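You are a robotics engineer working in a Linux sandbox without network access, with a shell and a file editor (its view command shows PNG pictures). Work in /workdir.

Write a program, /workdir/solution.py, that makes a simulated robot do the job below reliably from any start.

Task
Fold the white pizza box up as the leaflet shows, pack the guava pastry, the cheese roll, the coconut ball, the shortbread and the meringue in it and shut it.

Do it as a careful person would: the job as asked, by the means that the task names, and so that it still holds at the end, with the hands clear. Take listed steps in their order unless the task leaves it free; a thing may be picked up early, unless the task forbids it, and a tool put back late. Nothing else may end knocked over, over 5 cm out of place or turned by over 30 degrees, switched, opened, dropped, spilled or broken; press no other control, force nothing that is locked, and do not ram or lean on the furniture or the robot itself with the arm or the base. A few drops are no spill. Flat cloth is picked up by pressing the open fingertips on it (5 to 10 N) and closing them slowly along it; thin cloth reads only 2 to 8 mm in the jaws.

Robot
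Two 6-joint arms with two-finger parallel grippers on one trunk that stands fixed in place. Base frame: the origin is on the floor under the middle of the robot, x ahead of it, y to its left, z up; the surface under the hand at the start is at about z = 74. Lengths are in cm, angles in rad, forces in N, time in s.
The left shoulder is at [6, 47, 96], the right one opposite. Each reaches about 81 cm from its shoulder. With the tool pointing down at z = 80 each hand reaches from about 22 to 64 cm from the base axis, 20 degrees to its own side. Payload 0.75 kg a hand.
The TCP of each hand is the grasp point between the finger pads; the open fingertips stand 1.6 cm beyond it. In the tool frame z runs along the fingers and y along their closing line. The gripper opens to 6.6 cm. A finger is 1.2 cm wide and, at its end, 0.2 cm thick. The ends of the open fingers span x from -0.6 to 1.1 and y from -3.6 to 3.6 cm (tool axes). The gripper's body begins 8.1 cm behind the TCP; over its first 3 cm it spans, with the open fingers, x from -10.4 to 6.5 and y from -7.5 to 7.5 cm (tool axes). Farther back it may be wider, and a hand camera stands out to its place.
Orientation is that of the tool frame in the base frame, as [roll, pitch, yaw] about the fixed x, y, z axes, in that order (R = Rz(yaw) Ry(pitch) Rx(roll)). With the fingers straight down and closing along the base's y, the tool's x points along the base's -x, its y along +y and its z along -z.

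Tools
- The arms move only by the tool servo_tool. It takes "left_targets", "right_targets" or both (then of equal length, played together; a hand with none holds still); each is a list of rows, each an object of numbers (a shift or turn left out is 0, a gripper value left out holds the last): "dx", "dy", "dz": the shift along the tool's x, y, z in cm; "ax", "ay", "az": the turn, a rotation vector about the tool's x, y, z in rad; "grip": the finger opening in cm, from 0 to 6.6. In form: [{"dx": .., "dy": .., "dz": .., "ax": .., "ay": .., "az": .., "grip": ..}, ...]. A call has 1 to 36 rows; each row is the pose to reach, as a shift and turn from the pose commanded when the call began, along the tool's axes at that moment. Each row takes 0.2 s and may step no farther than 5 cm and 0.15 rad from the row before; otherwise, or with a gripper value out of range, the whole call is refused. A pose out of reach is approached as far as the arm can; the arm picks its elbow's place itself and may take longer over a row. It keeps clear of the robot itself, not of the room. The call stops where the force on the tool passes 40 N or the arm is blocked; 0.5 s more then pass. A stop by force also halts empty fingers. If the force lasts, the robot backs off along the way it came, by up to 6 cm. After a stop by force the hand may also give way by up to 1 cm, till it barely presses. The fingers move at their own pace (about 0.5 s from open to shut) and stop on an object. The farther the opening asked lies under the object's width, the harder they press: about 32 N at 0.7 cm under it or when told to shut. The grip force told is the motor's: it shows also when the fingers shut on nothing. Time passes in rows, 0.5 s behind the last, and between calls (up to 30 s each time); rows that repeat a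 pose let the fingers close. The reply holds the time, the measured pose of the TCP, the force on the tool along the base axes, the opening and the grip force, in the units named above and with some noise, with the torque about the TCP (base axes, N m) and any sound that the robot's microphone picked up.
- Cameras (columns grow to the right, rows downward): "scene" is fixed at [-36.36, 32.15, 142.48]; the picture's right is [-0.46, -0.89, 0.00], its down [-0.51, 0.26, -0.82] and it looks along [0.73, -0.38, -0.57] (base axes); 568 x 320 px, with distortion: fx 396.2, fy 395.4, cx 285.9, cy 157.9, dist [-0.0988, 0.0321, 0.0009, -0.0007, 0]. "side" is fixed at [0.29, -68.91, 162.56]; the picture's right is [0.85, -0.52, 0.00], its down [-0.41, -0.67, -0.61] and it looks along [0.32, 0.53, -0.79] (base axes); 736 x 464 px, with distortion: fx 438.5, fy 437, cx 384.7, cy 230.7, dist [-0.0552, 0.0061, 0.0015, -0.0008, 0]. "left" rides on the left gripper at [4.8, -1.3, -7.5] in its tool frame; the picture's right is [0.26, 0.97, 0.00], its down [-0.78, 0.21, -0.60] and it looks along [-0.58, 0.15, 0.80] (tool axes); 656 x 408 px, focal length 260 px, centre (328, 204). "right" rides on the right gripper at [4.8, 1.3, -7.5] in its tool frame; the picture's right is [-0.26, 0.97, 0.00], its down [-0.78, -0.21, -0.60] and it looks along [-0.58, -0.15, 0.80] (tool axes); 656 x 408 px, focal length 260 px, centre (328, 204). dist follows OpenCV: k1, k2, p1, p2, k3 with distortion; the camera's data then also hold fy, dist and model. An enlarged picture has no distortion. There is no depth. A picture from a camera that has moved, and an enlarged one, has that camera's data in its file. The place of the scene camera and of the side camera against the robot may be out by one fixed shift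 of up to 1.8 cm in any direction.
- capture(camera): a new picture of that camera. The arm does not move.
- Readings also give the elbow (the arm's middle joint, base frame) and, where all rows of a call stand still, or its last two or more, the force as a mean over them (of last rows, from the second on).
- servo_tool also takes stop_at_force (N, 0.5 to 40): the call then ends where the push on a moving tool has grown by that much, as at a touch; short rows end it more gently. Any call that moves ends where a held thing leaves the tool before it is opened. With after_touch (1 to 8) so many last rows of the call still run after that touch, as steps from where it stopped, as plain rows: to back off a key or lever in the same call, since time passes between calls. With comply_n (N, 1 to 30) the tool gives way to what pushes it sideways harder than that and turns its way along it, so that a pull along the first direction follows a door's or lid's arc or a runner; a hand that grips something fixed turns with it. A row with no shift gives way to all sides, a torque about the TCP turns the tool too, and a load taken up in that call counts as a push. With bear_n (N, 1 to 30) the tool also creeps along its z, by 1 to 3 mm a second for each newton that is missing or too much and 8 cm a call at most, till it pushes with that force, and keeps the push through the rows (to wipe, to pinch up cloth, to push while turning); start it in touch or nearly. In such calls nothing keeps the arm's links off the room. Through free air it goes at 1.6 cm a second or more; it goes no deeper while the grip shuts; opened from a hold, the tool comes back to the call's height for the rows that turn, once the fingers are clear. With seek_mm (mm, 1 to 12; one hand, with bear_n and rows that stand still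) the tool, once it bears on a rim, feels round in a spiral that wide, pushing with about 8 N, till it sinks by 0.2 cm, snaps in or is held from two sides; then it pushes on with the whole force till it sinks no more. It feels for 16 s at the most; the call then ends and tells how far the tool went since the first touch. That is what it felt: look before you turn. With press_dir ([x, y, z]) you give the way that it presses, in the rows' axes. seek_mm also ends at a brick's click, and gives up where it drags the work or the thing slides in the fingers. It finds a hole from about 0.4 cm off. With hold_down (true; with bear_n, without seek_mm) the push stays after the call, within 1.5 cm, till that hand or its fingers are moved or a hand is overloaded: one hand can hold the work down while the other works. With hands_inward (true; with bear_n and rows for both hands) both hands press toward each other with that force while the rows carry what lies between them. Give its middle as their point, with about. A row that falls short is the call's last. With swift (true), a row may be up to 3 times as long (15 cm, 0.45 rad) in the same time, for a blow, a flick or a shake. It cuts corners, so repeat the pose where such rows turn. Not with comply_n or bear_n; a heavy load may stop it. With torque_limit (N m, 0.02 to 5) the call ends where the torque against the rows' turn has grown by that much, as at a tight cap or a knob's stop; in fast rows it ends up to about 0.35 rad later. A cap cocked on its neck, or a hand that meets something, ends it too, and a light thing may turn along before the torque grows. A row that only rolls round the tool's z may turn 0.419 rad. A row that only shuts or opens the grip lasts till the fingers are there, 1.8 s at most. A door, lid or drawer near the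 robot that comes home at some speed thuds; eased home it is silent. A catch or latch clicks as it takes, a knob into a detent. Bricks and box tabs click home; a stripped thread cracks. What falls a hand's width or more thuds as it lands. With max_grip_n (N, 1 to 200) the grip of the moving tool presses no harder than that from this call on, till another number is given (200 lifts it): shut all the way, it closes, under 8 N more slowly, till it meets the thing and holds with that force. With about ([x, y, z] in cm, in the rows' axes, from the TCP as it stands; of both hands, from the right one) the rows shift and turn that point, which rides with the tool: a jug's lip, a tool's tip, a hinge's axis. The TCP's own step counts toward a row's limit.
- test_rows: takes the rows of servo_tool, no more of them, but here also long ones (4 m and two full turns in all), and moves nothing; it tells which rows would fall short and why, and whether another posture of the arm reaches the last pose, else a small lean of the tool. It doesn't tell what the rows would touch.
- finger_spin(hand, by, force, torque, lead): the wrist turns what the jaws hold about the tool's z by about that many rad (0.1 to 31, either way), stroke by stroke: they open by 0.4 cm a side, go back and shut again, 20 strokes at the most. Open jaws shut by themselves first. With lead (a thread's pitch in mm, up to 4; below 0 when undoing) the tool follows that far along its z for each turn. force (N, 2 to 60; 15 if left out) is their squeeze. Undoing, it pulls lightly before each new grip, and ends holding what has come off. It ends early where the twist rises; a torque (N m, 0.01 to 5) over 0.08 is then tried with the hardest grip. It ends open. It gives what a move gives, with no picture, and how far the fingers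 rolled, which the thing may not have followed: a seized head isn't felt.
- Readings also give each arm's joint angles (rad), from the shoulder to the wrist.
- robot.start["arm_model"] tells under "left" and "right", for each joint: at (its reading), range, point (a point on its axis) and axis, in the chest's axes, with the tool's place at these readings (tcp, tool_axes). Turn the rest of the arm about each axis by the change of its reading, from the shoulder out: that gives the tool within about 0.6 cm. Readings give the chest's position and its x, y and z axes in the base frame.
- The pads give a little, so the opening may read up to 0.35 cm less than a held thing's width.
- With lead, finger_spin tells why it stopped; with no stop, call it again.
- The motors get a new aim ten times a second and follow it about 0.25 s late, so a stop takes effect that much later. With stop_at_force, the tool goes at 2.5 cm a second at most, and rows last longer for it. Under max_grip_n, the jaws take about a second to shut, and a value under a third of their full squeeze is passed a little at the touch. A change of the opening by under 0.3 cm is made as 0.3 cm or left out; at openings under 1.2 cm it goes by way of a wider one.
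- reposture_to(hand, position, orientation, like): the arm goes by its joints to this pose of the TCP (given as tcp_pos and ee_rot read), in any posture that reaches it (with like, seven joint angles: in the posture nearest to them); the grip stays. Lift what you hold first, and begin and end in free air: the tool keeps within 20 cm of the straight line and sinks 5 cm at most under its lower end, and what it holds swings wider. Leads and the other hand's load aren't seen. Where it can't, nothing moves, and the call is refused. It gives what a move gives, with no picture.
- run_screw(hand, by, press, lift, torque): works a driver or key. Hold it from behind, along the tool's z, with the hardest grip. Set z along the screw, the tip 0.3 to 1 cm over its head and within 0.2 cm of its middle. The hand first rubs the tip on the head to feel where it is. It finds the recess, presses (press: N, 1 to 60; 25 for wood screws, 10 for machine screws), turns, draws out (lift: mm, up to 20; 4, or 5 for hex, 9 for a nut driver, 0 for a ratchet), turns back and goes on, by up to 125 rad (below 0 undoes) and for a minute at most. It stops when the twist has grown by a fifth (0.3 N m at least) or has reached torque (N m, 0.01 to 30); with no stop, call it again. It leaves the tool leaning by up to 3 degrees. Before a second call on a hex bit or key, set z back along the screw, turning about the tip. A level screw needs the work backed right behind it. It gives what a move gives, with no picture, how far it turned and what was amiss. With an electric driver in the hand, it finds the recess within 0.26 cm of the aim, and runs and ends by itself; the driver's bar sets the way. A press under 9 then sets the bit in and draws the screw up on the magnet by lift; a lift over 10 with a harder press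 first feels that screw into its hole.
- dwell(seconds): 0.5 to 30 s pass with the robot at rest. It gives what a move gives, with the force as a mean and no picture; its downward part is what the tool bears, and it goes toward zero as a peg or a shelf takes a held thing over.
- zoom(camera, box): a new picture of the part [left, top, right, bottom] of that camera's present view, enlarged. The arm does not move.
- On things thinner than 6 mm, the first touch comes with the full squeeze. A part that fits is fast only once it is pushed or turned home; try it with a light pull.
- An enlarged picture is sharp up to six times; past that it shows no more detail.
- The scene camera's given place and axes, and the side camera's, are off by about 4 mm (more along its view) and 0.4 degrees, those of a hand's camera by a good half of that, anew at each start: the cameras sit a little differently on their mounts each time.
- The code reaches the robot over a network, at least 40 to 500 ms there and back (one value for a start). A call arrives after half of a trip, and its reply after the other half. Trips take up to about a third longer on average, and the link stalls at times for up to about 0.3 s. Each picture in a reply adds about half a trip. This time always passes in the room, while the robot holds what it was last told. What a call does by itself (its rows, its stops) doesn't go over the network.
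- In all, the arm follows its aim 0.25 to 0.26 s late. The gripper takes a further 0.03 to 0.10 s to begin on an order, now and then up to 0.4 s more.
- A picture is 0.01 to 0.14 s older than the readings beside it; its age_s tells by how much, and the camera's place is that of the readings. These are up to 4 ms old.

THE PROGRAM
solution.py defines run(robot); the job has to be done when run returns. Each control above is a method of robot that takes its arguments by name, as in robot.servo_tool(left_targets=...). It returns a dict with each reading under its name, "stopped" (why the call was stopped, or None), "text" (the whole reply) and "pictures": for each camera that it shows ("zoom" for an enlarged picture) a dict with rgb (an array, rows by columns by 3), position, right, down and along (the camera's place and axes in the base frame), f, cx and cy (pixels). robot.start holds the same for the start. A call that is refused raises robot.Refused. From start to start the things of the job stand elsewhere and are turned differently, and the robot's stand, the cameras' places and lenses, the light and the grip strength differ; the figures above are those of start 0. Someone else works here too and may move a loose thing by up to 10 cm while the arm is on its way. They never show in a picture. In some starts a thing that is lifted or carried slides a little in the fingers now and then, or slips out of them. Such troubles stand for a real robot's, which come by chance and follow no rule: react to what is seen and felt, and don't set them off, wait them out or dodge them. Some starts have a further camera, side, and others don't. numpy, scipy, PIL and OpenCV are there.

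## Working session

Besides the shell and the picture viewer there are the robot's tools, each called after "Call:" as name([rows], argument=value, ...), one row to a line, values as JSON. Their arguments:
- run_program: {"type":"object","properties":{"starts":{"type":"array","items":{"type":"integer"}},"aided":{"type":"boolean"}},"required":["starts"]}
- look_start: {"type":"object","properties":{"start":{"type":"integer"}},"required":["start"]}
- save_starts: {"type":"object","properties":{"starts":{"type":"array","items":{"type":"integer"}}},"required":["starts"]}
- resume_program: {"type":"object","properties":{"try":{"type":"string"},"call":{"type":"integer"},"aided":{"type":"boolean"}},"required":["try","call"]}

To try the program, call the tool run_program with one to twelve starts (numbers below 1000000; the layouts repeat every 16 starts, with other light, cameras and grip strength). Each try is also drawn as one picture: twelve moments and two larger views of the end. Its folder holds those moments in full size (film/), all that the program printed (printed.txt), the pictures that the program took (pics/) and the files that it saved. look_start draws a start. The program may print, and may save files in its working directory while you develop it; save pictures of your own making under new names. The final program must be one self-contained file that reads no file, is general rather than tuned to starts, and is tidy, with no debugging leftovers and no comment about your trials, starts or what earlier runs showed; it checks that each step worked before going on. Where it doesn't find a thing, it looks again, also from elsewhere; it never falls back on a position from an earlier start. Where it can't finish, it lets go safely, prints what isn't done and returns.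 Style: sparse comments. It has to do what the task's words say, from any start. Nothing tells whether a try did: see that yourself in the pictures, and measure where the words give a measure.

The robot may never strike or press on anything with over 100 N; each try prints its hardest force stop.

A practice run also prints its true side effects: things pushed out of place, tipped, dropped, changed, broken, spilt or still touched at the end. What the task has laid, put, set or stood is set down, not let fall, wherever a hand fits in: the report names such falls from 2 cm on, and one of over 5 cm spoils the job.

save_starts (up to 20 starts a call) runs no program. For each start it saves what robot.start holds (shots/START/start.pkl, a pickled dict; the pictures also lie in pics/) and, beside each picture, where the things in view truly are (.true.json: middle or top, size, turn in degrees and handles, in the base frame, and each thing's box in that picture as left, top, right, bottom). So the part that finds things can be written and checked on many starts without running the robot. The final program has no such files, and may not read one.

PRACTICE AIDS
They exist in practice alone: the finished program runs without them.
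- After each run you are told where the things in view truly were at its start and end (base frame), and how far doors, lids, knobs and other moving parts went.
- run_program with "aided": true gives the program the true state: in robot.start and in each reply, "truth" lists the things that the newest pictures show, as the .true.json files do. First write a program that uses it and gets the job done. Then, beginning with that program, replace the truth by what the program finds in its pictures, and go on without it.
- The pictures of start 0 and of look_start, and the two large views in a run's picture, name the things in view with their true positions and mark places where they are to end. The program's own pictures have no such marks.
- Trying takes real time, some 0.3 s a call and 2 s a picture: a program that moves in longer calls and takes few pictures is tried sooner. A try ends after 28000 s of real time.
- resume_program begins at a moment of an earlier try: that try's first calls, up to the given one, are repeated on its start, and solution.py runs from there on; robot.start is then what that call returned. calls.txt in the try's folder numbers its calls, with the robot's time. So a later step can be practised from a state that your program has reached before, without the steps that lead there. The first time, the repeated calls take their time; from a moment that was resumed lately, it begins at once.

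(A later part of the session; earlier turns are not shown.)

```bash
cd /workdir && cat dev/pack.py
```

```text
from lid import *
from pastry import *

INSIDE = np.array([[-9.9, -8.5], [9.9, 7.7]])
PLACES = np.array([(x, y) for x in (-6.2, 0, 6.2) for y in (3.4, -4.2)])
SPOTS = np.stack(np.meshgrid(np.arange(-7.7, 7.8, 0.7), np.arange(-6.3, 5.7, 0.7)), -1).reshape(-1, 2)
LEANS = (0, 10, 18, 25, 31, 37, 43)
CARRYING, GENTLE = 7.2, 3.0
# Soft pastries dent before the grip's force limit acts, so the jaws stop at these openings.
SNUG = {'guava pastry': 4.0, 'cheese roll': 2.25}


class Relief:
    """The heights of the box and the pastries, widened by a margin."""
    CELL, CORNER = 0.2, np.array([0.0, -100.0])

    def __init__(self, box, folds, pastries, margin):
        self.z = np.zeros((500, 800), np.float32)
        for name, F in list(panel_frames(folds).items())[1:]:
            poly, (n, d) = np.array(PANELS[name][3]), PRISMS[name]
            P = np.stack(np.meshgrid(*(np.arange(a, b, 0.12) for a, b in zip(poly.min(0), poly.max(0))), (-0.13, 0.13)), -1).reshape(-1, 3)
            P = apply(box @ F, P[(P @ n.T < d + 0.01).all(1)])
            np.maximum.at(self.z, self.cells(P), P[:, 2] - TABLE)
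        for name, place in pastries.items():
            for ring in pastry_points(name, place).reshape(-1, len(COMPASS), 3):
                top = cv2.fillConvexPoly(np.zeros_like(self.z), np.c_[self.cells(ring)[::-1]].astype(np.int32), ring[0, 2] - TABLE + 0.5)
                self.z = np.maximum(self.z, top)
        k = 2 * round(margin / self.CELL) + 1
        self.z = cv2.dilate(self.z, cv2.getStructuringElement(cv2.MORPH_ELLIPSE, (k, k)))
        self.z += margin * (self.z > 0)

    def cells(self, P):
        ij = np.clip(((P[..., :2] - self.CORNER) / self.CELL).round().astype(int), 0, np.array(self.z.shape) - 1)
        return ij[..., 0], ij[..., 1]

    def clears(self, P):
        return (P[..., 2] - TABLE > self.z[self.cells(P)]).all(-1)


def grasp(place, yaw, lean):
    """The hand's pose round a pastry, leaning back toward its camera."""
    R, rise = upright(yaw, lean, yaw + 180), 0.45 + 0.45 * np.sin(np.radians(lean))
    return frame(R, np.array([*place[:2], TABLE + FOOT + rise]) + 0.5 * R[:, 2] * [1, 1, 0])


def hand_points(T, opening):
    return apply(T, np.vstack([HULL[::2], fingers(opening)]))


def apart(A, B):
    return np.linalg.norm(gap(A, B) * [1, 1, 0, 0, 0, 10])


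class Packer(Shutter):
    def __init__(self, robot):
        super().__init__(robot)
        self.loose, self.packed, self.last, self.vacated = {}, {}, {}, []

    def pastries(self, but=None):
        B = self.box()
        inside = {n: np.r_[apply(B, [*p[:2], 0])[:2], p[2] + self.x[BOX][2]] for n, p in self.packed.items()}
        return {n: p for n, p in {**self.loose, **inside}.items() if n != but}

    def reliefs(self, but):
        return [Relief(self.box(), self.folds, self.pastries(but), margin) for margin in (0.2, 0.5, 0.9)]

    def can_lift(self, side, T):
        return self.reaches(side, T) and self.reaches(side, raised(T, CARRYING))

    def picks(self, side, name, lean, reliefs):
        """Yaws at which a hand can take a pastry, each with a cost."""
        width, length, radius = PASTRIES[name][:3]
        place, arm = self.loose[name], self.arms[side]
        period, found = 10 if 2 * radius == length else 90 if width == length else 180, {}
        for turn in range(0, 360, 10):
            yaw, askew = np.degrees(place[2]) + 90 + turn, min(turn % period, -turn % period)
            T = grasp(place, yaw, lean)
            room = askew <= 20 and arm.slack(T) > 0.8 and sum(r.clears(hand_points(T, min(WIDE, width + 1.8))) for r in reliefs)
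            if room and self.can_lift(side, T):
                found[yaw] = 0.8 * (3 - room) + 0.3 * max(0, 3 - arm.slack(T)) + askew ** 2 / 300
        return found

    def puts(self, name, lean, reliefs):
        """Places and yaws at which a pastry can be let go in the box, cheapest first."""
        width, B, found = PASTRIES[name][0], self.box(), []
        free = [p for p in PLACES if all(np.linalg.norm(p - q[:2]) > 3.5 for q in self.packed.values())]
        away = np.linalg.norm(SPOTS[:, None] - (free or PLACES), axis=2).min(1)
        spots = apply(B, np.c_[SPOTS, 0 * away]) * [1, 1, 0]
        for yaw in np.degrees(self.x[BOX][2]) + np.arange(0, 360, 15):
            body = pastry_body(name, (0, 0, np.radians(yaw - 90)))
            P = np.vstack([hand_points(grasp((0, 0), yaw, lean), width + 0.9), body + 0.1 * UP])
            flat = (body @ B[:3, :3])[:, :2]
            fits = np.flatnonzero(((SPOTS + flat.min(0) > INSIDE[0]) & (SPOTS + flat.max(0) < INSIDE[1])).all(1))
            for relief, cost in zip(reliefs, (3, 0.7, 0)):
                fits = fits[relief.clears(spots[fits, None] + P[P[:, 2] < TABLE + 15])]
                found += [(cost + 0.6 * away[i] ** 1.5, spots[i], yaw) for i in fits]
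        return sorted(found, key=lambda f: f[0])

    def first_put(self, side, lean, puts):
        """The cheapest of these puts that a hand reaches."""
        for cost, spot, yaw in puts:
            T = grasp(spot, yaw, lean)
            slack = self.arms[side].slack(T)
            if slack > 1.2 and all(self.can_lift(side, frame(p=step) @ T) for step in ((0, 0, 0), (0.7, -0.7 * np.sign(PARK[side][1, 3]), 0))):
                return cost + (0.08 * min(slack, 12) if side == 'left' else 0.8), spot, yaw
        return None

    def plan_carry(self, name, relay=None):
        """The best hand, lean and yaw to take a pastry with, and where and at what yaw to put it."""
        reliefs, plans = self.reliefs(name), []
        for lean in LEANS:
            if plans and min(p[0] for p in plans) < 0.07 * lean:
                break
            picks = {side: self.picks(side, name, lean, reliefs) for side in CAL}
            if relay is not None:
                puts = [(0, relay, yaw) for yaw in range(0, 360, 15)
                        if reliefs[1].clears(np.vstack([hand_points(grasp(relay, yaw, lean), WIDE), pastry_body(name, (*relay, np.radians(yaw - 90)))]))]
            else:
                puts = self.puts(name, lean, reliefs) if any(picks.values()) else []
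            for side in filter(picks.get, CAL):
                put = self.first_put(side, lean, puts)
                if put:
                    more, yaw = min((c + abs((y - put[2] + 180) % 360 - 180) / 200, y) for y, c in picks[side].items())
                    plans.append((put[0] + more + 0.07 * lean, side, lean, yaw, *put[1:]))
        return min(plans, key=lambda p: p[0])[1:] if plans else None

    def spot(self, view):
        """Note the pastries that a picture shows, in the box or outside it."""
        seen = spot_pastries(view, self.camera(view))
        for name, place in list(seen.items()):
            known = [n for n, p in self.pastries().items() if np.linalg.norm(place[:2] - p[:2]) < 2]
            if place[3] > 0.22 and known:
                if name not in known:
                    del seen[name]
                continue
            for other, p in self.pastries().items():
                if other == name or np.linalg.norm(place[:2] - p[:2]) < 2:
                    self.loose.pop(other, None), self.packed.pop(other, None)
            P = apply(inv(self.box()), pastry_points(name, place))[:, :2]
            if ((P > INSIDE[0] - 0.6) & (P < INSIDE[1] + 0.6)).all():
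                self.packed[name] = np.r_[P.mean(0), place[2] - self.x[BOX][2]]
            else:
                self.loose[name] = place[:3]
            self.last[name] = place[:2]
        self.note_seen(view.side, seen)
        return seen

    def note_seen(self, side, seen):
        pass

    def look_at(self, side, point, turn=0.0, distance=31.0):
        """Point a hand's camera at a place on the table, if the arm can."""
        x, y = np.array(point) - self.arms[side].point[1][:2]
        yaw = np.degrees(np.arctan2(y, x))
        for lean in (0, 12, 24):
            R = upright(yaw + turn, lean, yaw + 180)
            T = frame(R, np.array([*point, TABLE]) - R @ (MOUNT[side][:3, 3] - TIP + distance * np.array([-0.29, -0.04 * MOUNT[side][1, 3], 0.96])))
            if self.arms[side].slack(T) > 3 and self.reaches(side, T):
                self.use(side)
                self.hop(side, T, WIDE, 18)
                return True
        return False

    def find_pastries(self):
        """Look over the table, and in and round the box, until every pastry is accounted for."""
        middle = self.x[BOX][:2]
        places = [('left', p) for n, p in self.last.items() if n not in self.pastries()]
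        if not self.loose:
            places += [('left', p) for p in ((40, 20), (47, 11), (32, 20), (56, 18), middle + [0, 13])]
            places += [('right', middle + d) for d in ((0, 0), (-2, 12), (14, 4), (16, -14), (-4, -22))]
        for turn, distance in ((0, 31), (70, 27), (-70, 24)):
            for side, point in places:
                if len(self.pastries()) == len(PASTRIES):
                    return
                if self.look_at(side, point, turn, distance):
                    self.spot(self.shot(side))

    def close_in(self, side, name, lean, yaw, trust):
        """Stand over a pastry and measure it. Gives the pose to grasp it in, or None if it isn't there."""
        first = self.loose[name]
        period = np.pi / (1 + (name == 'guava pastry')) if 2 * PASTRIES[name][2] != PASTRIES[name][1] else 1e-3

        def aim():
            turned = (self.loose[name][2] - first[2] + period / 2) % period - period / 2
            return grasp(self.loose[name], yaw + np.degrees(turned), lean), abs(turned)

        for back in (9.0, 4.8, 9.0):
            self.hop(side, aim()[0] @ frame(p=[0, 0, -back]), WIDE, 8 * (back > 5))
            seen = name in self.spot(self.shot(side))
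            if not seen and back > 5 and not trust:
                self.loose.pop(name, None)
            if name not in self.loose or np.linalg.norm((self.loose[name] - first)[:2]) > 2 or aim()[1] > 0.3:
                return None
            if seen and back < 5:
                break
        return aim()[0]

    def reach_down(self, side, above, T, opening=None):
        self.move(side, [(above, opening)], 2)
        self.learn(side)
        return self.move(side, [(above, opening), (T, opening)], 1.2)

    def holds(self, side):
        arm = self.arms[side]
        return arm.opening > 1.2 and (arm.opening > arm.grip + 0.3 or self.reply[side + '_grip_force'] > 0.7)

    def set_down(self, side, T):
        arm = self.arms[side]
        self.reach_down(side, raised(T, 1.5), T)
        held = self.holds(side)
        opening = min(WIDE, arm.opening + 0.9)
        self.note('down', side)
        self.move(side, [(T, opening)] * 3 + [(raised(T, 2), opening), (raised(T, CARRYING), opening)], 1.5)
        self.load = None
        return held

    def put_back(self):
        self.hop(self.load, raised(self.origin, CARRYING), None, CARRYING + 1.2)
        self.set_down(self.load, self.origin)

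    def confirm(self, view):
        """Whether a picture, much hidden by pastries, shows the box about where it was."""
        x, P, B = self.x.copy(), self.P.copy(), self.box()
        self.loosen(0.5, 0.015)
        if self.best_fit([view], self.rivals(), least=45, share=0.45) and apart(B, self.box()) < 1.5:
            return True
        self.store(x, P)
        return False

    def check_box(self, side):
        """See where the box is with the loaded hand's camera, or else whether the other's shows it moved."""
        x, P, B = self.x.copy(), self.P.copy(), self.box()
        if self.confirm(self.shot(side)):
            return True
        seen = self.glance([self.shot(OTHER[side])], drift=1.5)
        if apart(B, self.box()) < 2:
            self.store(x, P)
        return seen

    def carry(self, name, plan, trust, relay=False):
        side, lean, take, spot, yaw = plan
        arm, (width, length, *_) = self.arms[side], PASTRIES[name]
        self.use(side)
        T = self.close_in(side, name, lean, take, trust)
        if T is None or not self.can_lift(side, T):
            return
        self.reach_down(side, T @ frame(p=[0, 0, -3.5]), T, min(WIDE, width + 1.8))
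        shutting = [*np.linspace(width + 1.4, SNUG[name], 7), *[None] * 6] if name in SNUG else [0] * 11
        self.move(side, [(T, w) for w in shutting], max_grip_n=GENTLE)
        self.note('taken', side)
        origin = self.loose.pop(name)
        if not self.holds(side) or arm.opening > min(6.3, width + 1.3):
            self.move(side, [(T, WIDE)] * 3 + [(raised(T, CARRYING), WIDE)])
            return
        self.move(side, [(raised(T, 1), None), (raised(T, CARRYING), None)], 1.5)
        self.load, self.origin = side, T
        for _ in range(3):
            if self.holds(side):
                self.hop(side, raised(grasp(spot, yaw, lean), CARRYING), None, CARRYING + 1.2)
            self.note('carried', side)
            if not self.holds(side):
                self.load = None
                return
            B = self.box()
            if not relay and not self.check_box(side):
                break
            place = self.box() @ inv(B) @ grasp(spot, yaw, lean)
            if apart(B, self.box()) < 1.2 and self.can_lift(side, place):
                if self.set_down(side, place) and not relay:
                    self.packed[name] = np.r_[apply(inv(B), [*spot[:2], 0])[:2], np.radians(yaw - 90) - self.x[BOX][2]]
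                    self.vacated.append(origin[:2])
                self.hop(side, self.above(side, raised(place, CARRYING), 3), WIDE)
                view = self.shot(side)
                self.confirm(view)
                self.spot(view)
                return
            put = self.first_put(side, lean, self.puts(name, lean, self.reliefs(name)))
            if put is None:
                break
            _, spot, yaw = put
        self.put_back()
        self.park('left')
        self.overview()

    def filled(self, view):
        """The packed pastries whose places show their colour; those that touch have no outlines of their own."""
        eye, tint = self.camera(view), tints(view)[0]['golden']
        floor = np.percentile(sample(tint, view.project(eye, apply(self.box(), np.c_[SPOTS, 0 * SPOTS[:, 0]]))[None]), 30)
        for name in self.packed:
            uv = view.project(eye, np.c_[self.pastries()[name][:2] + COMPASS, np.full(len(COMPASS), TABLE + 1.7)])[None]
            if (view.inside(uv) & (sample(view.hidden, uv) == 0) & (sample(tint, uv) > floor + 0.17)).mean() > 0.6:
                yield name

    def check_packed(self):
        """Look into the box; a pastry that doesn't show there is looked for outside."""
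        seen = set()
        for turn in (0, 60, -60):
            if seen != set(PASTRIES) and self.look_at('right', self.x[BOX][:2], turn, 29) and self.see():
                seen |= {*self.spot(self.seen[0]), *self.filled(self.seen[0])}
        doubtful = {n: self.packed.pop(n) for n in set(self.packed) - seen}
        self.find_pastries()
        self.packed.update({n: p for n, p in doubtful.items() if n not in self.pastries()})
        return not self.loose

    def pack(self):
        tries = dict.fromkeys(PASTRIES, 0)
        if self.look_at('left', self.x[BOX][:2], distance=25):
            self.glance([self.shot('left')], drift=0.3)
        for _ in range(22):
            if len(self.packed) == len(PASTRIES) and self.check_packed():
                return
            self.find_pastries()
            shoulder = self.arms['left'].point[1][:2]
            names = sorted(self.loose, key=lambda n: -max(60, np.linalg.norm(self.loose[n][:2] - shoulder)) - PASTRIES[n][1] + 3 * tries[n])
            name, plan = next(((n, p) for n in names for p in [self.plan_carry(n)] if p), (None, None))
            relay = plan is None
            if relay:
                spots = sorted(self.vacated, key=lambda p: np.linalg.norm(p - self.arms['right'].point[1][:2]))
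                name, plan = next(((n, p) for n in names for s in spots[:3] if np.linalg.norm(s - self.loose[n][:2]) > 4
                                   for p in [self.plan_carry(n, s)] if p), (None, None))
            if plan is None:
                break
            self.note(f'plan {name} {plan[:2]} {plan[2]:.0f} {plan[4]:.0f} {np.round(plan[3][:2], 1)}')
            self.carry(name, plan, tries[name] % 2 == 1, relay)
            tries[name] += 1
        if len(self.packed) < len(PASTRIES):
            raise Unfinished('not packed: ' + ', '.join(n for n in PASTRIES if n not in self.packed))
```

```bash
cd /workdir && cat dev/hands.py
```

```text
from scene import *

WIDE = 6.6
SIDES = ('side+', 'side-')
PLATFORM = (18.6, 92.5)
STEEP = 2.8
BODY = np.array([(x, y, z) for x, y in ((-4.0, 7.5), (-4.0, -7.5), (3.0, 7.5), (3.0, -7.5), (6.0, 2.5), (6.0, -2.5))
                 for z in (-9.7, -12.7)] + [(x, y, -20.0) for x in (-3.5, 3.5) for y in (-3.5, 3.5)]
                + [(-10.7, y, z) for y in (-2.4, 2.4) for z in (-11.5, -16.0)])
FLANKS = np.vstack([BODY] + [(x, s * y, z) for x in (-2, 2) for s in (1, -1) for y, z in ((5.0, -3.5), (6.3, -6.6))])


def shell(*spans):
    P = np.stack(np.meshgrid(*(np.linspace(a, b, int((b - a) / 1.2) + 2) for a, b in spans)), -1).reshape(-1, 3)
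    return P[((P == P.min(0)) | (P == P.max(0))).any(1)]


HULL = np.vstack([shell((-4.3, 2.7), (-7.5, 7.5), (-12.7, -9.7)), shell((3.4, 6.2), (-2.7, 2.7), (-11.5, -8.7)),
                  shell((-10.7, -4.3), (-2.4, 2.4), (-16.2, -11.4)), shell((-3.8, 3.8), (-3.5, 3.5), (-25, -12.7))])
FINGER = np.array([(x * (0.5 - 0.28 * z), y * (0.2 - 0.44 * z) - (1 - y) * 0.094 * z, z) for z in np.arange(-9, 0.1, 1.0)
                   for x in (-1, -0.5, 0, 0.5, 1) for y in (0, 0.5, 1)]).clip([-2.6, 0, -10], [2.1, 3, 0])


def fingers(opening, beyond=0.0):
    P = FINGER[FINGER[:, 2] <= -beyond] + [0, opening / 2, 0]
    return np.vstack([P, P * [1, -1, 1]])


def leeway(folds, T, opening, beyond=3.0):
    """Room between the box or the table and a hand posed in the box's frame; the fingers' ends don't count."""
    P = apply(T, np.vstack([HULL, fingers(opening, beyond)]))
    room = [P[:len(HULL), 2].min() - 2.5]
    for name, F in list(panel_frames(folds).items())[1:]:
        n, d = PRISMS[name]
        room.append((apply(inv(F), P) @ n.T - d).max(1).min() - 0.4)
    return min(room)


class Unfinished(Exception):
    pass


def upright(yaw=0.0, lean=0.0, toward=90.0):
    """Hand pointing down, turned by yaw; its top leans toward a compass direction (degrees)."""
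    way = np.array([np.cos(np.radians(toward)), np.sin(np.radians(toward)), 0])
    return rv(np.cross(UP, way) * np.radians(lean)) @ rv(UP * np.radians(yaw)) @ DOWN


PARK = {'right': frame(upright(90, 15, 270), (30, -48, 102)), 'left': frame(upright(-85, 28, 95), (31, 27, 100))}
OTHER = {'right': 'left', 'left': 'right'}


def raised(T, by):
    return frame(p=by * UP) @ T


def box_at(place):
    return frame(rv(UP * place[2]), [*place[:2], TABLE])


def off_platform(T):
    P = apply(T, BODY)
    return bool(((P[:, 0] > PLATFORM[0]) | (P[:, 2] > PLATFORM[1])).all())


class Hands(Rig):
    """Moving about over the table and keeping track of the box."""

    def __init__(self, robot):
        super().__init__(robot)
        self.learnt = set()
        self.fixed = {n for n in FOLDS if 'ear' not in n}
        self.tall = np.zeros(GRID.shape[:2])

    def note(self, tag, side='right'):
        pass

    def reaches(self, side, T):
        P = apply(T, FLANKS)
        tall = self.tall[cells(P)]
        return off_platform(T) and ((tall == 0) | (P[:, 2] - TABLE > tall)).all() and self.arms[side].posture(T) is not None

    def above(self, side, T, by):
        """A pose raised by this much, or as far as the arm reaches."""
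        return next((P for P in (raised(T, k) for k in np.arange(by, 0, -1.5))
                     if self.arms[side].slack(P) > 1 and self.arms[side].posture(P) is not None), T)

    def hop(self, side, T, opening=None, height=8.0):
        """Go to a pose by way of a height that clears the box's walls."""
        arm = self.arms[side]
        now = arm.pose(arm.aim)
        far = np.linalg.norm(gap(now, T) * [1, 1, 0, 4, 4, 4]) > 1.5
        before, after = ([self.above(side, P, TABLE + height - P[2, 3])] if far and P[2, 3] < TABLE + height - 1.2 else [] for P in (now, T))
        for _ in range(3):
            if self.travel(side, before + after + [T], opening):
                return
            self.move(side, [(self.above(side, arm.pose(arm.aim), 4), None)])
            before = []
        raise Unfinished(f'the {side} hand is blocked')

    def park(self, side):
        self.hop(side, PARK[side], WIDE, 20)

    def use(self, side):
        """Get the other hand out of the way."""
        other = OTHER[side]
        if np.linalg.norm(self.arms[other].pose()[:3, 3] - PARK[other][:3, 3]) > 5:
            self.park(other)

    def rivals(self, guesses=({},), places=None):
        """States to fit from: each set of changed folds at each place of the box."""
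        out = []
        for guess in guesses:
            for place in [self.x[BOX]] if places is None else places:
                x, P = self.x.copy(), self.P.copy()
                x[BOX.stop - len(place):BOX.stop] = place
                for name, angle in guess.items():
                    i = FOLD.start + FOLDS.index(name)
                    P[i, :] = P[:, i] = 0
                    x[i], P[i, i] = angle, 36
                out.append((x, P))
        return out

    def contest(self, views, states, reaches):
        return max(filter(None, (self.fit(views, *s, reaches) for s in states)), key=lambda f: f['score'], default=None)

    def scan(self, views, best, name):
        """Try one fold at every angle. Gives the better fit, and whether the pictures tell that fold."""
        angles, moving, totals = np.arange(-28 if 'ear' in name else -4, 101, 4), family(name), 0
        for view, pose in zip(views, best['poses']):
            still = Canvas(view).add(pose, best['folds'], [n for n in PANELS if n not in moving])
            totals += np.array([view.evidence.weigh(still.copy().add(pose, {**best['folds'], name: a}, moving))[0]
                                for a in (best['folds'][name], *angles)])
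        if totals.max() > totals[0] + 15:
            i, x, P = FOLD.start + FOLDS.index(name), best['x'].copy(), best['before'].copy()
            x[i], P[i, :], P[:, i] = angles[totals[1:].argmax()], 0, 0
            P[i, i] = 9
            best = max(best, self.fit(views, x, P, (6, 4, 3)) or best, key=lambda f: f['score'])
        return best, totals[1:][abs(angles - best['folds'][name]) > 13].max() < totals.max() - 15

    def best_fit(self, views, states, tested=(), least=30, share=0.66):
        """Keep the best fit if it is good and tells the tested folds; panels that aren't found are tried at other folds."""
        best, told = self.contest(views, states, (24, 16, 10, 6, 4, 3)), True
        if best and best['count'] > least and best['share'] > 0.4:
            for name in tested:
                best, clear = self.scan(views, best, name)
                told &= clear
            for name in dict.fromkeys(n for m in best['missing'][:2] for n in (m, PANELS[m][0])):
                if name not in {'base', *self.fixed, *tested} and set(family(name)) & set(best['missing']):
                    best = self.scan(views, best, name)[0]
        self.seen = (views[-1], best)
        if best and told and best['count'] > least and best['share'] > share and best['surprise'] < 30:
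            self.store(best['x'], best['P'])
            return True
        return False

    def fix(self, folds):
        for name, angle in folds.items():
            self.expect(name, angle, 0.5)
        self.fixed |= set(folds)

    def fit_among(self, places, views, guesses, tested, least):
        """Settle the box's place first, and then its folds."""
        rough = self.contest(views[:1], self.rivals([guesses[len(guesses) // 2]], places), (40, 24, 16, 10, 6, 4, 3))
        return bool(rough) and self.best_fit(views, self.rivals(guesses, [rough['x'][:BOX.stop]]), tested, least)

    def search(self, views, guesses=({},), tested=(), turn=45, moved=True):
        """Find the box anywhere in a picture."""
        x, P = self.x.copy(), self.P.copy()
        place = locate(self, views[0], {**self.folds, **guesses[len(guesses) // 2]}, np.radians(np.arange(-turn, turn + 1, 3)))
        steps = [(0, 0, 0), (2, 0, 0.08), (-2, 0, -0.08), (0, 3, -0.08), (0, -3, 0.08), (2, -3, -0.12), (-2, 3, 0.12)]
        if moved:
            self.x[BOX] = place
            self.P[BOX, :] = self.P[:, BOX] = 0
            self.loosen(3, 0.1)
        if self.fit_among(place + steps, views, guesses, tested, 80):
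            return True
        self.store(x, P)
        return False

    def overview(self, guesses=({},)):
        """Look for the box from high up, from several places if need be."""
        if self.arms['left'].pose()[1, 3] < 12 and self.arms['left'].opening > 6:
            self.park('left')
        for x, y, yaw in ((30, -28, 0), (36, -18, 0), (32, -42, 0), (38, -30, 90), (26, -15, 0)):
            self.hop('right', frame(upright(yaw), (x, y, TABLE + 29)), WIDE, 29)
            if self.search([self.shot('right')], guesses):
                return
        raise Unfinished('the box is not to be seen')

    def glance(self, views, guesses=({},), drift=1.0, tested=()):
        """Update the box's place from pictures; guesses are rival sets of changed folds."""
        self.loosen(drift, 0.03 * drift)
        self.P[FOLD, FOLD] += np.diag([2.0 * (abs(a) > 2 and n not in self.fixed) for n, a in self.folds.items()])
        places = [np.r_[apply(self.box(), step)[:2], self.x[BOX][2]] for step in ((2, 0, 0), (-2, 0, 0), (0, 2, 0), (0, -2, 0))]
        return (self.best_fit(views, self.rivals(guesses), tested) or self.fit_among(places, views, guesses, tested, 30)
                or self.search(views, guesses, tested, 21))

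    def see(self, guesses=({},), drift=1.0):
        if self.glance([self.shot('right')], guesses, drift):
            return True
        self.overview(guesses)
        return False

    def facing(self, point, yaw, height=19.0):
        """A stand from which the right hand's camera looks obliquely at a point of the box."""
        way = rv(UP * np.radians(yaw))[:, 0]
        return self.box() @ frame(upright(yaw, 10, yaw + 180), np.array([*point, height]) - 7 * way)

    def inspect(self, stands, guesses, tested=(), least=1, height=8.0):
        """Look from one stand after another, until the pictures together tell the tested folds."""
        views = []
        for T in stands:
            if self.reaches('right', T):
                self.hop('right', T, WIDE, height)
                views.append(self.shot('right'))
                if len(views) >= least and self.glance(views, guesses, 1.3, tested):
                    return
        if not (views and self.glance(views, guesses, 0.1)):
            self.overview(guesses)

    def stand_over(self, pose_of, height=8.0):
        """Bring the right hand to a pose given in terms of the box, until a look confirms its place."""
        for attempt in range(5):
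            T = pose_of()
            self.hop('right', T, WIDE, height)
            close = self.see()
            if np.linalg.norm(gap(T, pose_of())[:3]) < 1.5 and (close or attempt):
                return None if close else self.hop('right', pose_of(), WIDE, height)
        raise Unfinished('the box does not stay in its place')

    def survey(self):
        """Find the box, learn the right arm's errors on it and map the free part of the table."""
        self.x[BOX] = 38, -25, 0
        self.overview()
        middle, views = np.array([np.clip(self.x[BOX][0], 36, 41), np.clip(self.x[BOX][1], -32, -22), TABLE]), []
        for offset, yaw, lean, toward in (((0, -8, 22), 0, 15, 180), ((2, -14, 17), 90, 0, 0), ((-6, 2, 11), 90, 25, -20),
                                          ((4, 14, 16), -90, 15, 150), ((-2, 6, 10), 0, 0, 0)):
            self.hop('right', frame(upright(yaw, lean, toward), middle + offset), WIDE)
            self.see(drift=0.02)
            views.append(self.seen[0])
            self.note('survey')
        self.map_table(views)

    def map_table(self, views):
        free = np.zeros(GRID.shape[:2], np.uint8)
        for view in views:
            free |= on_table(view, self.camera(view), [surfaces(view)[1] & (view.hidden == 0)])[0]
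        rows = free[:, (GRID[0, :, 1] > -70) & (GRID[0, :, 1] < 0)].sum(1) > 12
        self.table_edge = GRID[rows.argmax(), 0, 0]
        free[GRID[..., 0] < self.table_edge + 2] = 1
        for poly in self.outline(self.x[BOX]):
            cv2.fillPoly(free, [np.round((poly - GRID[0, 0])[:, ::-1] / CELL).astype(np.int32)], 1)
        free = cv2.morphologyEx(free, cv2.MORPH_CLOSE, np.ones((5, 5), np.uint8))
        count, label, stats, _ = cv2.connectedComponentsWithStats(1 - free)
        blocked = (stats[:, cv2.CC_STAT_AREA] * CELL ** 2 > 120)[label] & (label > 0)
        self.room = cv2.distanceTransform((~blocked).astype(np.uint8), cv2.DIST_L2, 5) * CELL
        P = apply(inv(self.box()), np.dstack([GRID, self.room]))
        leaflet = cv2.dilate((blocked & (P[..., 0] > 15) & (P[..., 1] < 21) & (GRID[..., 1] > -70)).astype(np.uint8), np.ones((3, 3), np.uint8))
        self.tall = np.minimum(cv2.distanceTransform(leaflet, cv2.DIST_L2, 5) * CELL * STEEP, 28)

    def outline(self, place):
        F, B = panel_frames(self.folds), box_at(place)
        return [apply(B @ F[n], np.c_[v[3], np.zeros(len(v[3]))])[:, :2] for n, v in PANELS.items()]

    def clearance(self, places):
        """Free table round the parts of the box that lie low, at each of these places."""
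        P = place_samples(panel_frames(self.folds), S_PANEL, S_POINT)
        P = P[P[:, 2] < 1.5][::3]
        c, s = np.cos(places[:, 2:]), np.sin(places[:, 2:])
        return self.room[cells(places[:, None, :2] + np.dstack([c * P[:, 0] - s * P[:, 1], s * P[:, 0] + c * P[:, 1]]))].min(1)

    def let_go(self, side='right', opening=WIDE, by=6.5):
        arm = self.arms[side]
        T = arm.pose(arm.aim)
        self.move(side, [(T, opening), (raised(T, 0.5), opening), (raised(T, by), opening)])
        self.learn(side)

    def back_off(self, side, by, opening=None):
        """Draw a hand back along its fingers, as far as the arm allows."""
        arm = self.arms[side]
        T = arm.pose(arm.aim)
        way = [P for P in (T @ frame(p=[0, 0, -k]) for k in np.arange(0, by + 0.1, 1.0)) if arm.posture(P) is not None]
        if way:
            self.move(side, [(way[0], opening), (way[-1], opening)])

    def make_room(self, want, suits, margin=2.5):
        """Unless the hands reach all that they need to, bring the box to the nearest free place where they do."""
        def fits(place):
            return suits(box_at(place))

        def good(place):
            way = self.clearance(np.linspace(self.x[BOX], place, 6))
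            return (way.min() >= min(way[0], 0.4) and all(fits(place + slip) for slip in ((0, 0, 0), (-0.5, 0, 0), (0.5, -0.7, 0)))
                    and (self.handle(SIDES, place) or self.foothold(place) is not None))

        for _ in range(4):
            if fits(self.x[BOX]):
                return True
            turns = [self.x[BOX][2], *np.radians([-8, -4, 0, 4, 8] if max(map(self.folds.get, SIDES)) > 55 else [])]
            steps = np.stack(np.meshgrid(np.arange(-7, 7.1, 0.5), np.arange(-19.5, 12.1, 1.5), turns), -1).reshape(-1, 3)
            places = steps + [*want, 0]
            room = self.clearance(places)
            cost = np.linalg.norm(steps * [1, 0.4, 12], axis=1) + 2.5 * np.maximum(0, margin - room)
            order = [i for i in cost.argsort() if room[i] > 0.4 and places[i, 0] > self.table_edge + 7][:2000]
            place = next(filter(good, places[order]), None)
            if place is None:
                return False
            self.shift_box(place)
        return fits(self.x[BOX])

    def can_take(self, hold, place):
        return all(self.reaches('right', raised(B @ hold, k)) for B in (self.box(), box_at(place)) for k in (0, 5.5))

    def handle(self, names, place):
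        """A raised side, and a pose on it, by which the box can be taken to a place."""
        holds = [(n, frame(upright(90), (11.15 if n == 'side+' else -11.15, y, 2.3))) for n in names for y in (-3, 4) if self.folds[n] > 55]
        return next(((n, H) for n, H in holds if self.can_take(H, place)), None)

    def foothold(self, place):
        """A pose on the base by which the box can be dragged to a place."""
        return next((H for H in (frame(upright(0), (x, 0, THICK)) for x in (3, 0, -3)) if self.can_take(H, place)), None)

    def carry_box(self, name, hold, place):
        """Pinch a side, which also sets it upright, and take the box to a place."""
        above = frame(p=(np.sign(hold[0, 3]) * 3 * np.cos(np.radians(self.folds[name])), 0, 5.5)) @ hold
        self.stand_over(lambda: self.box() @ above)
        A, B = self.box() @ hold, self.box() @ hold if place is None else box_at(place) @ hold
        self.move('right', [(raised(self.box() @ above, -4), WIDE), (A, 4), (A, 2), (A, 1), (A, 0), (A, 0), (raised(A, 0.15), 0)], 2, max_grip_n=200)
        self.move('right', [(raised(B, 0.15), 0)], 1.5, 0.06)
        self.move('right', [(B, 1), (B, 2.5), (B, 4), (raised(B, 5.5), WIDE)])
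        self.learn('right')
        self.x[BOX] = self.x[BOX] if place is None else place
        self.note('carried box')
        self.see([{} if name in self.fixed else {name: max(self.folds[name], 81)}], 1.3)

    def shift_box(self, place):
        """Carry the box by a raised side, or drag it under the fingertips while it is flat."""
        handle = self.handle(SIDES, place)
        if handle:
            return self.carry_box(*handle, place)
        H = self.foothold(place)
        self.stand_over(lambda: raised(self.box() @ H, 7))
        A, B = self.box() @ H, box_at(place) @ H
        way = (B - A)[:3, 3] / (np.linalg.norm((B - A)[:3, 3]) + 1e-6)
        down = np.r_[-12 * UP, 0, 0, 0]
        pull = down + np.r_[5 * way, 0, 0, 0]
        self.move('right', [(raised(A, 0.5), WIDE), (A, WIDE, down), (A, WIDE, pull), (B, WIDE, pull), (B, WIDE, down)], 1.5, 0.04)
        self.let_go()
        self.x[BOX] = place
        self.note('dragged')
        self.see(drift=1.3)
```

```bash
cd /workdir && cat dev/fold.py
```

```text
from hands import *

# name: (middle of the stroke on the crease, way out, panels that rise together)
FLAPS = {'side+': ((11.15, 0), (1, 0), ['side+']), 'side-': ((-11.15, 0), (-1, 0), ['side-']),
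         'wing+': ((10.65, -25), (1, 0), ['wing+']), 'wing-': ((-10.65, -25), (-1, 0), ['wing-']),
         'flap': ((0, -32.78), (0, -1), ['flap']), 'top': ((0, 14.45), (0, 1), ['top', 'inner']),
         'front': ((0, 9.65), (0, 1), ['front', 'top', 'inner'])}
LENGTH = {'side': 4.8, 'wing': 4.05, 'flap': 4.12, 'front': 4.8, 'top': 0.69, 'inner': 4.58}
CURL = ('top', 'inner')
BENCH = (41.0, -29.0)
STANDING = 82.0
FLARE = 0.094


def turn2(degrees):
    c, s = np.cos(np.radians(degrees)), np.sin(np.radians(degrees))
    return np.array([[c, -s], [s, c]])


def outer_face(chain):
    """Points along the lower face of hinged panels, given as (name, fold) from the first crease on."""
    root, angle, out = np.zeros(2), 0.0, []
    for name, fold in chain:
        angle, length = angle + max(fold, 0), LENGTH[name.strip('+-')]
        out.append(root + np.c_[np.linspace(0, length, 50), np.full(50, -THICK / 2)] @ turn2(angle).T)
        root = root + turn2(angle)[:, 0] * length
    return np.vstack(out)


def span(chain, depth=0.0, tilt=0.0):
    """Opening at which the outer finger meets a flap while the inner tip stands behind its crease."""
    a, b = ((outer_face(chain) + [depth + 0.2, -THICK / 2]) @ turn2(tilt)).T
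    return (a - FLARE * b)[b >= min(-0.3, b.max() - 0.01)].max() - 0.2


class Stance:
    """Hand poses astride a crease, with the inner fingertip on the panel behind it."""

    def __init__(self, box, point, way, yaw=None, lean=0.0):
        self.box, self.point, self.way = box, np.array([*point, THICK]), np.array([*way, 0.0])
        self.yaw = (0 if way[1] else np.pi / 2) if yaw is None else yaw
        self.lean = lean

    def __call__(self, depth, tilt, opening, lift=0.0, down=0.0, inward=0.0, share=0.0, grip=None):
        lean = np.radians(self.lean)
        R = rv(np.cross(self.way, UP) * np.radians(tilt))
        half = R @ self.way * (opening / 2 + 0.2)
        foot = self.point - (depth + 0.2) * self.way + (lift + 0.5 * abs(lean)) * UP
        T = frame(R @ rv(self.way * lean) @ rv(UP * self.yaw) @ DOWN, foot + half)
        force = self.box[:3, :3] @ (-down * UP - inward * self.way)
        return (self.box @ T, opening if grip is None else grip,
                np.r_[force, np.cross(self.box[:3, :3] @ half * (share - 1), force)])

    def step_on(self, depth):
        """Down past the flap's edge with room to spare, then in to the depth and onto the card."""
        return [self(depth - 1, 0, WIDE, lift=7), self(depth - 1, 0, WIDE, lift=1.2), self(depth, 0, WIDE, lift=0.7),
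                self(depth, 0, WIDE, lift=0.1), self(depth, 0, WIDE, down=19, inward=3)]

    def depth(self, arm):
        """How far behind the crease the inner fingertip stands."""
        tips = apply(inv(self.box) @ arm.pose(), [[0, s * (arm.opening / 2 + 0.2), 0] for s in (1, -1)])
        return ((self.point - tips) @ self.way).max() - 0.2


class Folder(Hands):
    def chain(self, name, more=0.0):
        return [(n, self.folds[n] + more * (n == name)) for n in FLAPS[name][2]]

    def angle(self, name):
        return max(0.0, self.folds[name] + self.folds['inner'] * (name == 'top'))

    def stance(self, name, box=None):
        """A stance that the wrist can tilt in; it leans sideways if it must and the flap is already off the table."""
        arm, flat, best = self.arms['right'], self.angle(name) < 9 and name != 'front', None
        for lean, half_turns in [(k, n) for k in ((0,) if flat else (0, -12, 12, -20, 20)) for n in (0, 1)]:
            S = Stance(self.box() if box is None else box, *FLAPS[name][:2], lean=lean)
            S.yaw -= np.pi * half_turns
            q, S.most = arm.posture(S(2, 0, 4.5)[0]), 0
            for tilt in range(12, 52, 3) if q is not None else ():
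                q, miss = arm.solve(S(2, tilt, 4.5)[0], q)
                if miss > 0.1 or not arm.allows(q) or q[4] < 0.22:
                    break
                S.most = tilt
            if S.most >= (15 if flat else 51) and (best is None or S.most > best.most + 3):
                best = S
            if S.most == 51:
                break
        return best

    def step_off(self, S, path, depth):
        """Open and straighten the hand while it still holds the card down, then lift it."""
        arm = self.arms['right']
        for _ in range(2):
            if self.move('right', path + [S(depth, 0, WIDE, lift=0.5), S(min(depth, 3.5), 0, WIDE, lift=7 + 3 * (self.folds['top'] > 70))]):
                return self.learn('right')
            path = [(raised(arm.pose(arm.aim), 0.3), WIDE)]
        self.let_go()

    def pry(self, name, attempt=0, most=44):
        """Pinch a low flap's edge against the card behind its crease, and tilt the hand to raise it."""
        S, arm, rest = self.stance(name), self.arms['right'], self.angle(name)
        S.point += np.cross(S.way, UP) * (0, 1.5, -1.5)[attempt % 3]
        reach = 5.65 if name == 'front' else span(self.chain(name))
        flat, d = rest < 4 and name != 'front', WIDE - 0.45 - reach
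        tilt, squeeze, wedge = -1.2, (10 if rest < 9 else 7.5) - 2.5 * (name == 'top'), 0
        if flat and name == 'top' and attempt < 2:
            tilt, squeeze = (-2.3, -2.8)[attempt], (9, 7.5)[attempt]
        elif flat:
            tilt, squeeze, wedge, d = (-3.0, -2.7, -3.3)[attempt % 3], (12.5, 14, 11.5, 15)[attempt % 4], 2.5, min(d, 1.5)
        wide = min(WIDE, reach + d + 0.45)
        way_in = [S(d - 1.5, tilt, wide, lift=k) for k in (9, 1.2)] if name == 'front' else [S(d, tilt, wide, lift=6)]
        ok = self.move('right', way_in + [S(d, tilt, wide, lift=k) for k in (1.1, 0.15)] + [S(d, tilt, wide, down=17, share=0.5)]
                       + [S(d, tilt, reach + d - 0.6, down=17, inward=2 + wedge, share=0.5)] * 3, 1.5, max_grip_n=squeeze)
        if name == 'front':
            ok = ok and self.move('right', [S(d, tilt, reach + d - 0.6, down=17, inward=2, grip=reach + d - 1.6)] * 3)
        self.note('close')
        w, d = arm.opening, S.depth(arm)
        tilts = [t for t in (-0.5, 1, 2.5, 4, 6, 8, 10, 12, 14, 16, 18, 21, 24, 27, 30, 33, 36, 39, 42, 44, 48) if t <= min(most, S.most)]
        if ok:
            self.move('right', [S(d, t, w - t * (t + 2 * rest) / 2400, down=21 + 1.5 * flat, inward=6 + 2 * flat + wedge * (t < 9),
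                                  grip=max(0, w - 1 - t / 25)) for t in tilts], 1.0, 0.09, onward=False)
            self.note('tilt')
        d = S.depth(arm)
        self.step_off(S, [S(d, tilts[-1] * 0.6, min(WIDE, arm.opening + 1), down=12), S(d, 0, WIDE, down=12)] * ok, d)

    def sweep(self, name, top):
        """Close the outer finger on a raised flap, whose edge slides up it as the flap bends over."""
        S, rest = self.stance(name), self.angle(name)
        d = min(4.2 if top > 140 else 3.6, WIDE - 0.5 - span(self.chain(name)))

        def at(angle, slack=0.0, **push):
            tilt = np.clip(angle - (68 if name == 'top' else 80), 0, 48)
            return S(d, tilt, np.clip(span(self.chain(name, angle - rest), d, tilt) + slack, 0, WIDE), **push)

        angles = np.linspace(rest, top, int((top - rest) / 7) + 2)
        self.move('right', S.step_on(d) + [at(a, down=21, inward=4) for a in angles] + [at(top, down=23, inward=4)] * 8 * (top > 140),
                  2, 0.11, max_grip_n=13)
        self.note(f'sweep {d:.1f} {top:.0f}')
        self.step_off(S, [at(a, 0.2, down=15) for a in np.linspace(min(top, 145), 85, 5)[1:]] + [S(d, 0, WIDE, down=12)], d)

    def flatten(self, name):
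        """Lay a raised flap right over onto the card behind its crease."""
        S = self.stance(name)
        d = min(4.7 if name == 'top' else 5.3, WIDE - 0.2 - span(self.chain(name)))
        arc = [(20, 6.3), (35, 5.5), (45, 4.0), (45, 3.0), (45, 1.9)]
        if name != 'top':
            tips = [turn2(a)[:, 0] * 2.7 + [d + 0.2, 0] for a in (75, 90, 112, 135, 155, 170, 179, 179)]
            arc = [(np.degrees(np.arctan2(z, x)), min(WIDE, np.hypot(x, z) - 0.3)) for x, z in tips]
        self.move('right', S.step_on(d) + [S(d, *p, down=20, inward=3) for p in arc], 2, 0.11, max_grip_n=15)
        self.note(f'flatten {d:.1f}')
        self.step_off(S, [S(d, *p, down=15) for p in arc[-2::-1]] + [S(d, 0, WIDE, down=12)], d)

    def holding(self, S, depth, tilt, front=STANDING, **more):
        chain = [('front', front)] + [(n, self.folds[n]) for n in CURL]
        return S(depth, tilt, min(WIDE, span(chain, depth, tilt) - 0.1), **more)

    def stand_front_up(self, S, top=STANDING):
        """Close the outer finger on the front wall till it stands, then lean the hand out of the inner wall's way."""
        rest, chain = min(self.folds['front'], 69), self.chain('front')
        across = outer_face(chain)[:, 0]
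        d = min(max(3.5, 0.6 - across.min()), WIDE - 0.3 - span(chain))
        entry = np.clip((WIDE - across.max() - across.min()) / 2, d - 0.8, d)
        path = [S(entry, 0, WIDE, lift=1.2), S(d, 0, WIDE, lift=1), S(d, 0, WIDE, lift=0.1), S(d, 0, WIDE, down=19, inward=3)]
        most = np.interp(d, [2.9, 4.0], [47, 41.5])
        for angle in np.linspace(rest, top, 9):
            x, z = outer_face([('front', angle)] + chain[1:])[-1]
            tilt = np.clip(0.9 * (angle - rest), np.degrees(np.arctan2(-x - d, z)) - 9, most)
            path.append(self.holding(S, d, tilt, angle, down=20, inward=4))
        path += [self.holding(S, d, t, top, down=20, inward=4) for t in np.linspace(tilt, most, int((most - tilt) / 9) + 2)[1:]]
        self.hop('right', S(entry, 0, WIDE, lift=10)[0], WIDE, 10)
        ok = self.move('right', path, 2, 0.1, max_grip_n=15)
        self.note('raised')
        return ok, d, most

    def let_front_go(self, S, ok, depth, tilt):
        way = [self.holding(S, depth, t, front, down=15) for t, front in ((tilt, STANDING), (30, 72), (15, 58))]
        self.step_off(S, way * ok + [S(depth, 5, WIDE, down=12)], depth)

    def lookout(self, name):
        """Where the hand stands to look at a flap."""
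        depth, lift = (6.5, 10) if name == 'front' else (4.5, 8) if name == 'top' else (2.5, 8)
        return (self.stance(name) or Stance(self.box(), *FLAPS[name][:2]))(depth, 0, WIDE, lift=lift)[0]

    def curls(self, *eased):
        """The top and inner folds as they are, the more bent of the two eased by these amounts."""
        curl = max(CURL, key=self.folds.get)
        return [{**{n: self.folds[n] for n in CURL}, curl: self.folds[curl] - k} for k in eased]

    def judge(self, name):
        """See where a flap has come to rest."""
        point, way, _ = FLAPS[name]
        yaw = 0 if way[0] else 90
        stands, angles = [self.lookout(name), self.facing(point, yaw), self.facing(point, yaw + 45)], range(0, 95, 13)
        if name == 'front':
            guesses = [{'front': a, **curl, **{e: max(self.folds[e], 44 + a / 1.6) for e in ('fear+', 'fear-')}}
                       for a in (5, 22, 38, 54) for curl in self.curls(0, 12)]
            return self.inspect([stands[1], stands[0], stands[2]], guesses, ['front'], 2, 11)
        if name.startswith('side') and self.folds[name] > 45:
            for ear in ('fear', 'bear'):
                self.expect(ear + name[-1], -5, 4)
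        guesses = [dict(zip(CURL, pair)) for a in angles for pair in ((a, 0), (0, a))] if name == 'top' else [{name: a} for a in angles]
        if name != 'top' and self.folds[name] > 25:
            return self.inspect([stands[1], stands[0], stands[2]], guesses, [name], 2, 8)
        self.inspect(stands, guesses, [name], 1, 7)

    def can_crease(self, name, box):
        S = Stance(box, *FLAPS[name][:2])
        first = S(min(2.6, WIDE - 0.5 - span(self.chain(name)) - (self.angle(name) >= 30)), -2, WIDE)[0]
        if not all(self.reaches('right', T) for T in (first, raised(first, 7))):
            return False
        S = self.stance(name, box)
        return S is not None and off_platform(S(4.2, S.most, 2.4)[0])

    def crease(self, name, enough, leniency=5):
        """Bend a flap again and again until it stays up at the angle wanted."""
        deep = pries = 0
        self.fixed -= set(FLAPS[name][2])
        for _ in range(24):
            if self.angle(name) >= enough - leniency * deep and (deep or not name.startswith(('wing', 'side'))):
                return
            if not self.make_room(BENCH, lambda box: self.can_crease(name, box)):
                raise Unfinished(f'there is no room to fold the {name}')
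            if np.linalg.norm(gap(self.lookout(name), self.arms['right'].pose()) * [1, 1, 0.5, 9, 9, 9]) > 3.5:
                self.stand_over(lambda: self.lookout(name), height=10 if self.folds['top'] > 30 else 8)
                continue
            before = self.angle(name)
            if name == 'front' and before < 27:
                self.pry(name, 0, 48 if before < 15 else 42)
            elif name == 'front':
                S = self.stance(name)
                self.let_front_go(S, *self.stand_front_up(S, 88))
                deep += 1
            elif before < (41 if name.startswith('wing') else 30):
                self.pry(name, pries)
                pries += 1
            elif before < (64 if name.startswith('wing') else 58):
                self.sweep(name, 133)
            else:
                self.sweep(name, 137 if name == 'flap' else 147) if name in ('flap', *SIDES) else self.flatten(name)
                deep += 1
            self.note('up')
            self.judge(name)
        raise Unfinished(f'the {name} does not stay up')

    def swing_ear(self, name, pivot, arc, back):
        """With one fingertip planted inside the corner, swing the other round it, taking the ear along."""
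        sx, sy = (1 if name[-1] == '+' else -1), (1 if name[0] == 'f' else -1)

        def at(box, swing, opening, **more):
            way = (sx * np.sin(np.radians(swing)), sy * np.cos(np.radians(swing)))
            return Stance(box, (sx * pivot[0], sy * pivot[1]), way, -np.radians(swing) * sx * sy)(0, 5, opening, **more)

        if not self.make_room(BENCH, lambda box: all(self.reaches('right', at(box, *p)[0]) for p in arc)):
            raise Unfinished(f'there is no room to fold the {name}')
        self.stand_over(lambda: at(self.box(), *arc[0], lift=7)[0])
        B = self.box()
        ok = self.move('right', [at(B, *arc[0], lift=1), at(B, *arc[0], lift=0.1)] + [at(B, *p, down=18) for p in arc[:1] + arc],
                       2, 0.11, max_grip_n=200)
        self.note('ear')
        if ok and self.move('right', [at(B, *p, down=15) for p in back] + [at(B, *back[-1], lift=0.7), at(B, back[-1][0], WIDE, lift=7)], 2.5, 0.125):
            self.learn('right')
        else:
            self.let_go()
        side = 'side' + name[-1]
        if side not in self.fixed:
            self.expect(side, min(self.folds[side], 69), 5)
        corner = (9.5 * sx, 9.5 * sy)
        self.inspect([self.arms['right'].pose(self.arms['right'].aim), self.facing(corner, 90 * sy), self.facing(corner, 45 * sy)],
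                     [{name: a} for a in range(0, 95, 18)], [name])

    def tuck_ear(self, name):
        arc = ((40, 6.6), (20, 6.0), (0, 5.2), (-20, 4.2), (-32, 3.2), (-38, 2.3))
        for _ in range(5):
            if self.folds[name] > 55:
                return
            self.swing_ear(name, (9.8, 5.7), arc, (arc[-2], (-10, 5.5)))
        raise Unfinished(f'the {name} does not stay in')

    def press_ear(self, name):
        """Bend an ear farther, so that it doesn't lean on the wall that rises against it."""
        arc = ((35, 6.4), (35, 5.0), (41, 3.7), (55, 3.0), (68, 2.8), (85, 2.9), (104, 3.3))
        arc += ((110, 3.6),) if name[0] == 'f' else ((115, 4.0), (119, 4.55))
        for _ in range(2):
            if self.folds[name] < (73 if name[0] == 'f' else 82):
                self.swing_ear(name, (4.6, 7.0), arc, arc[-2:1:-1] + tuple((35, w) for w in np.arange(3.9, 5.8, 0.25)))
```

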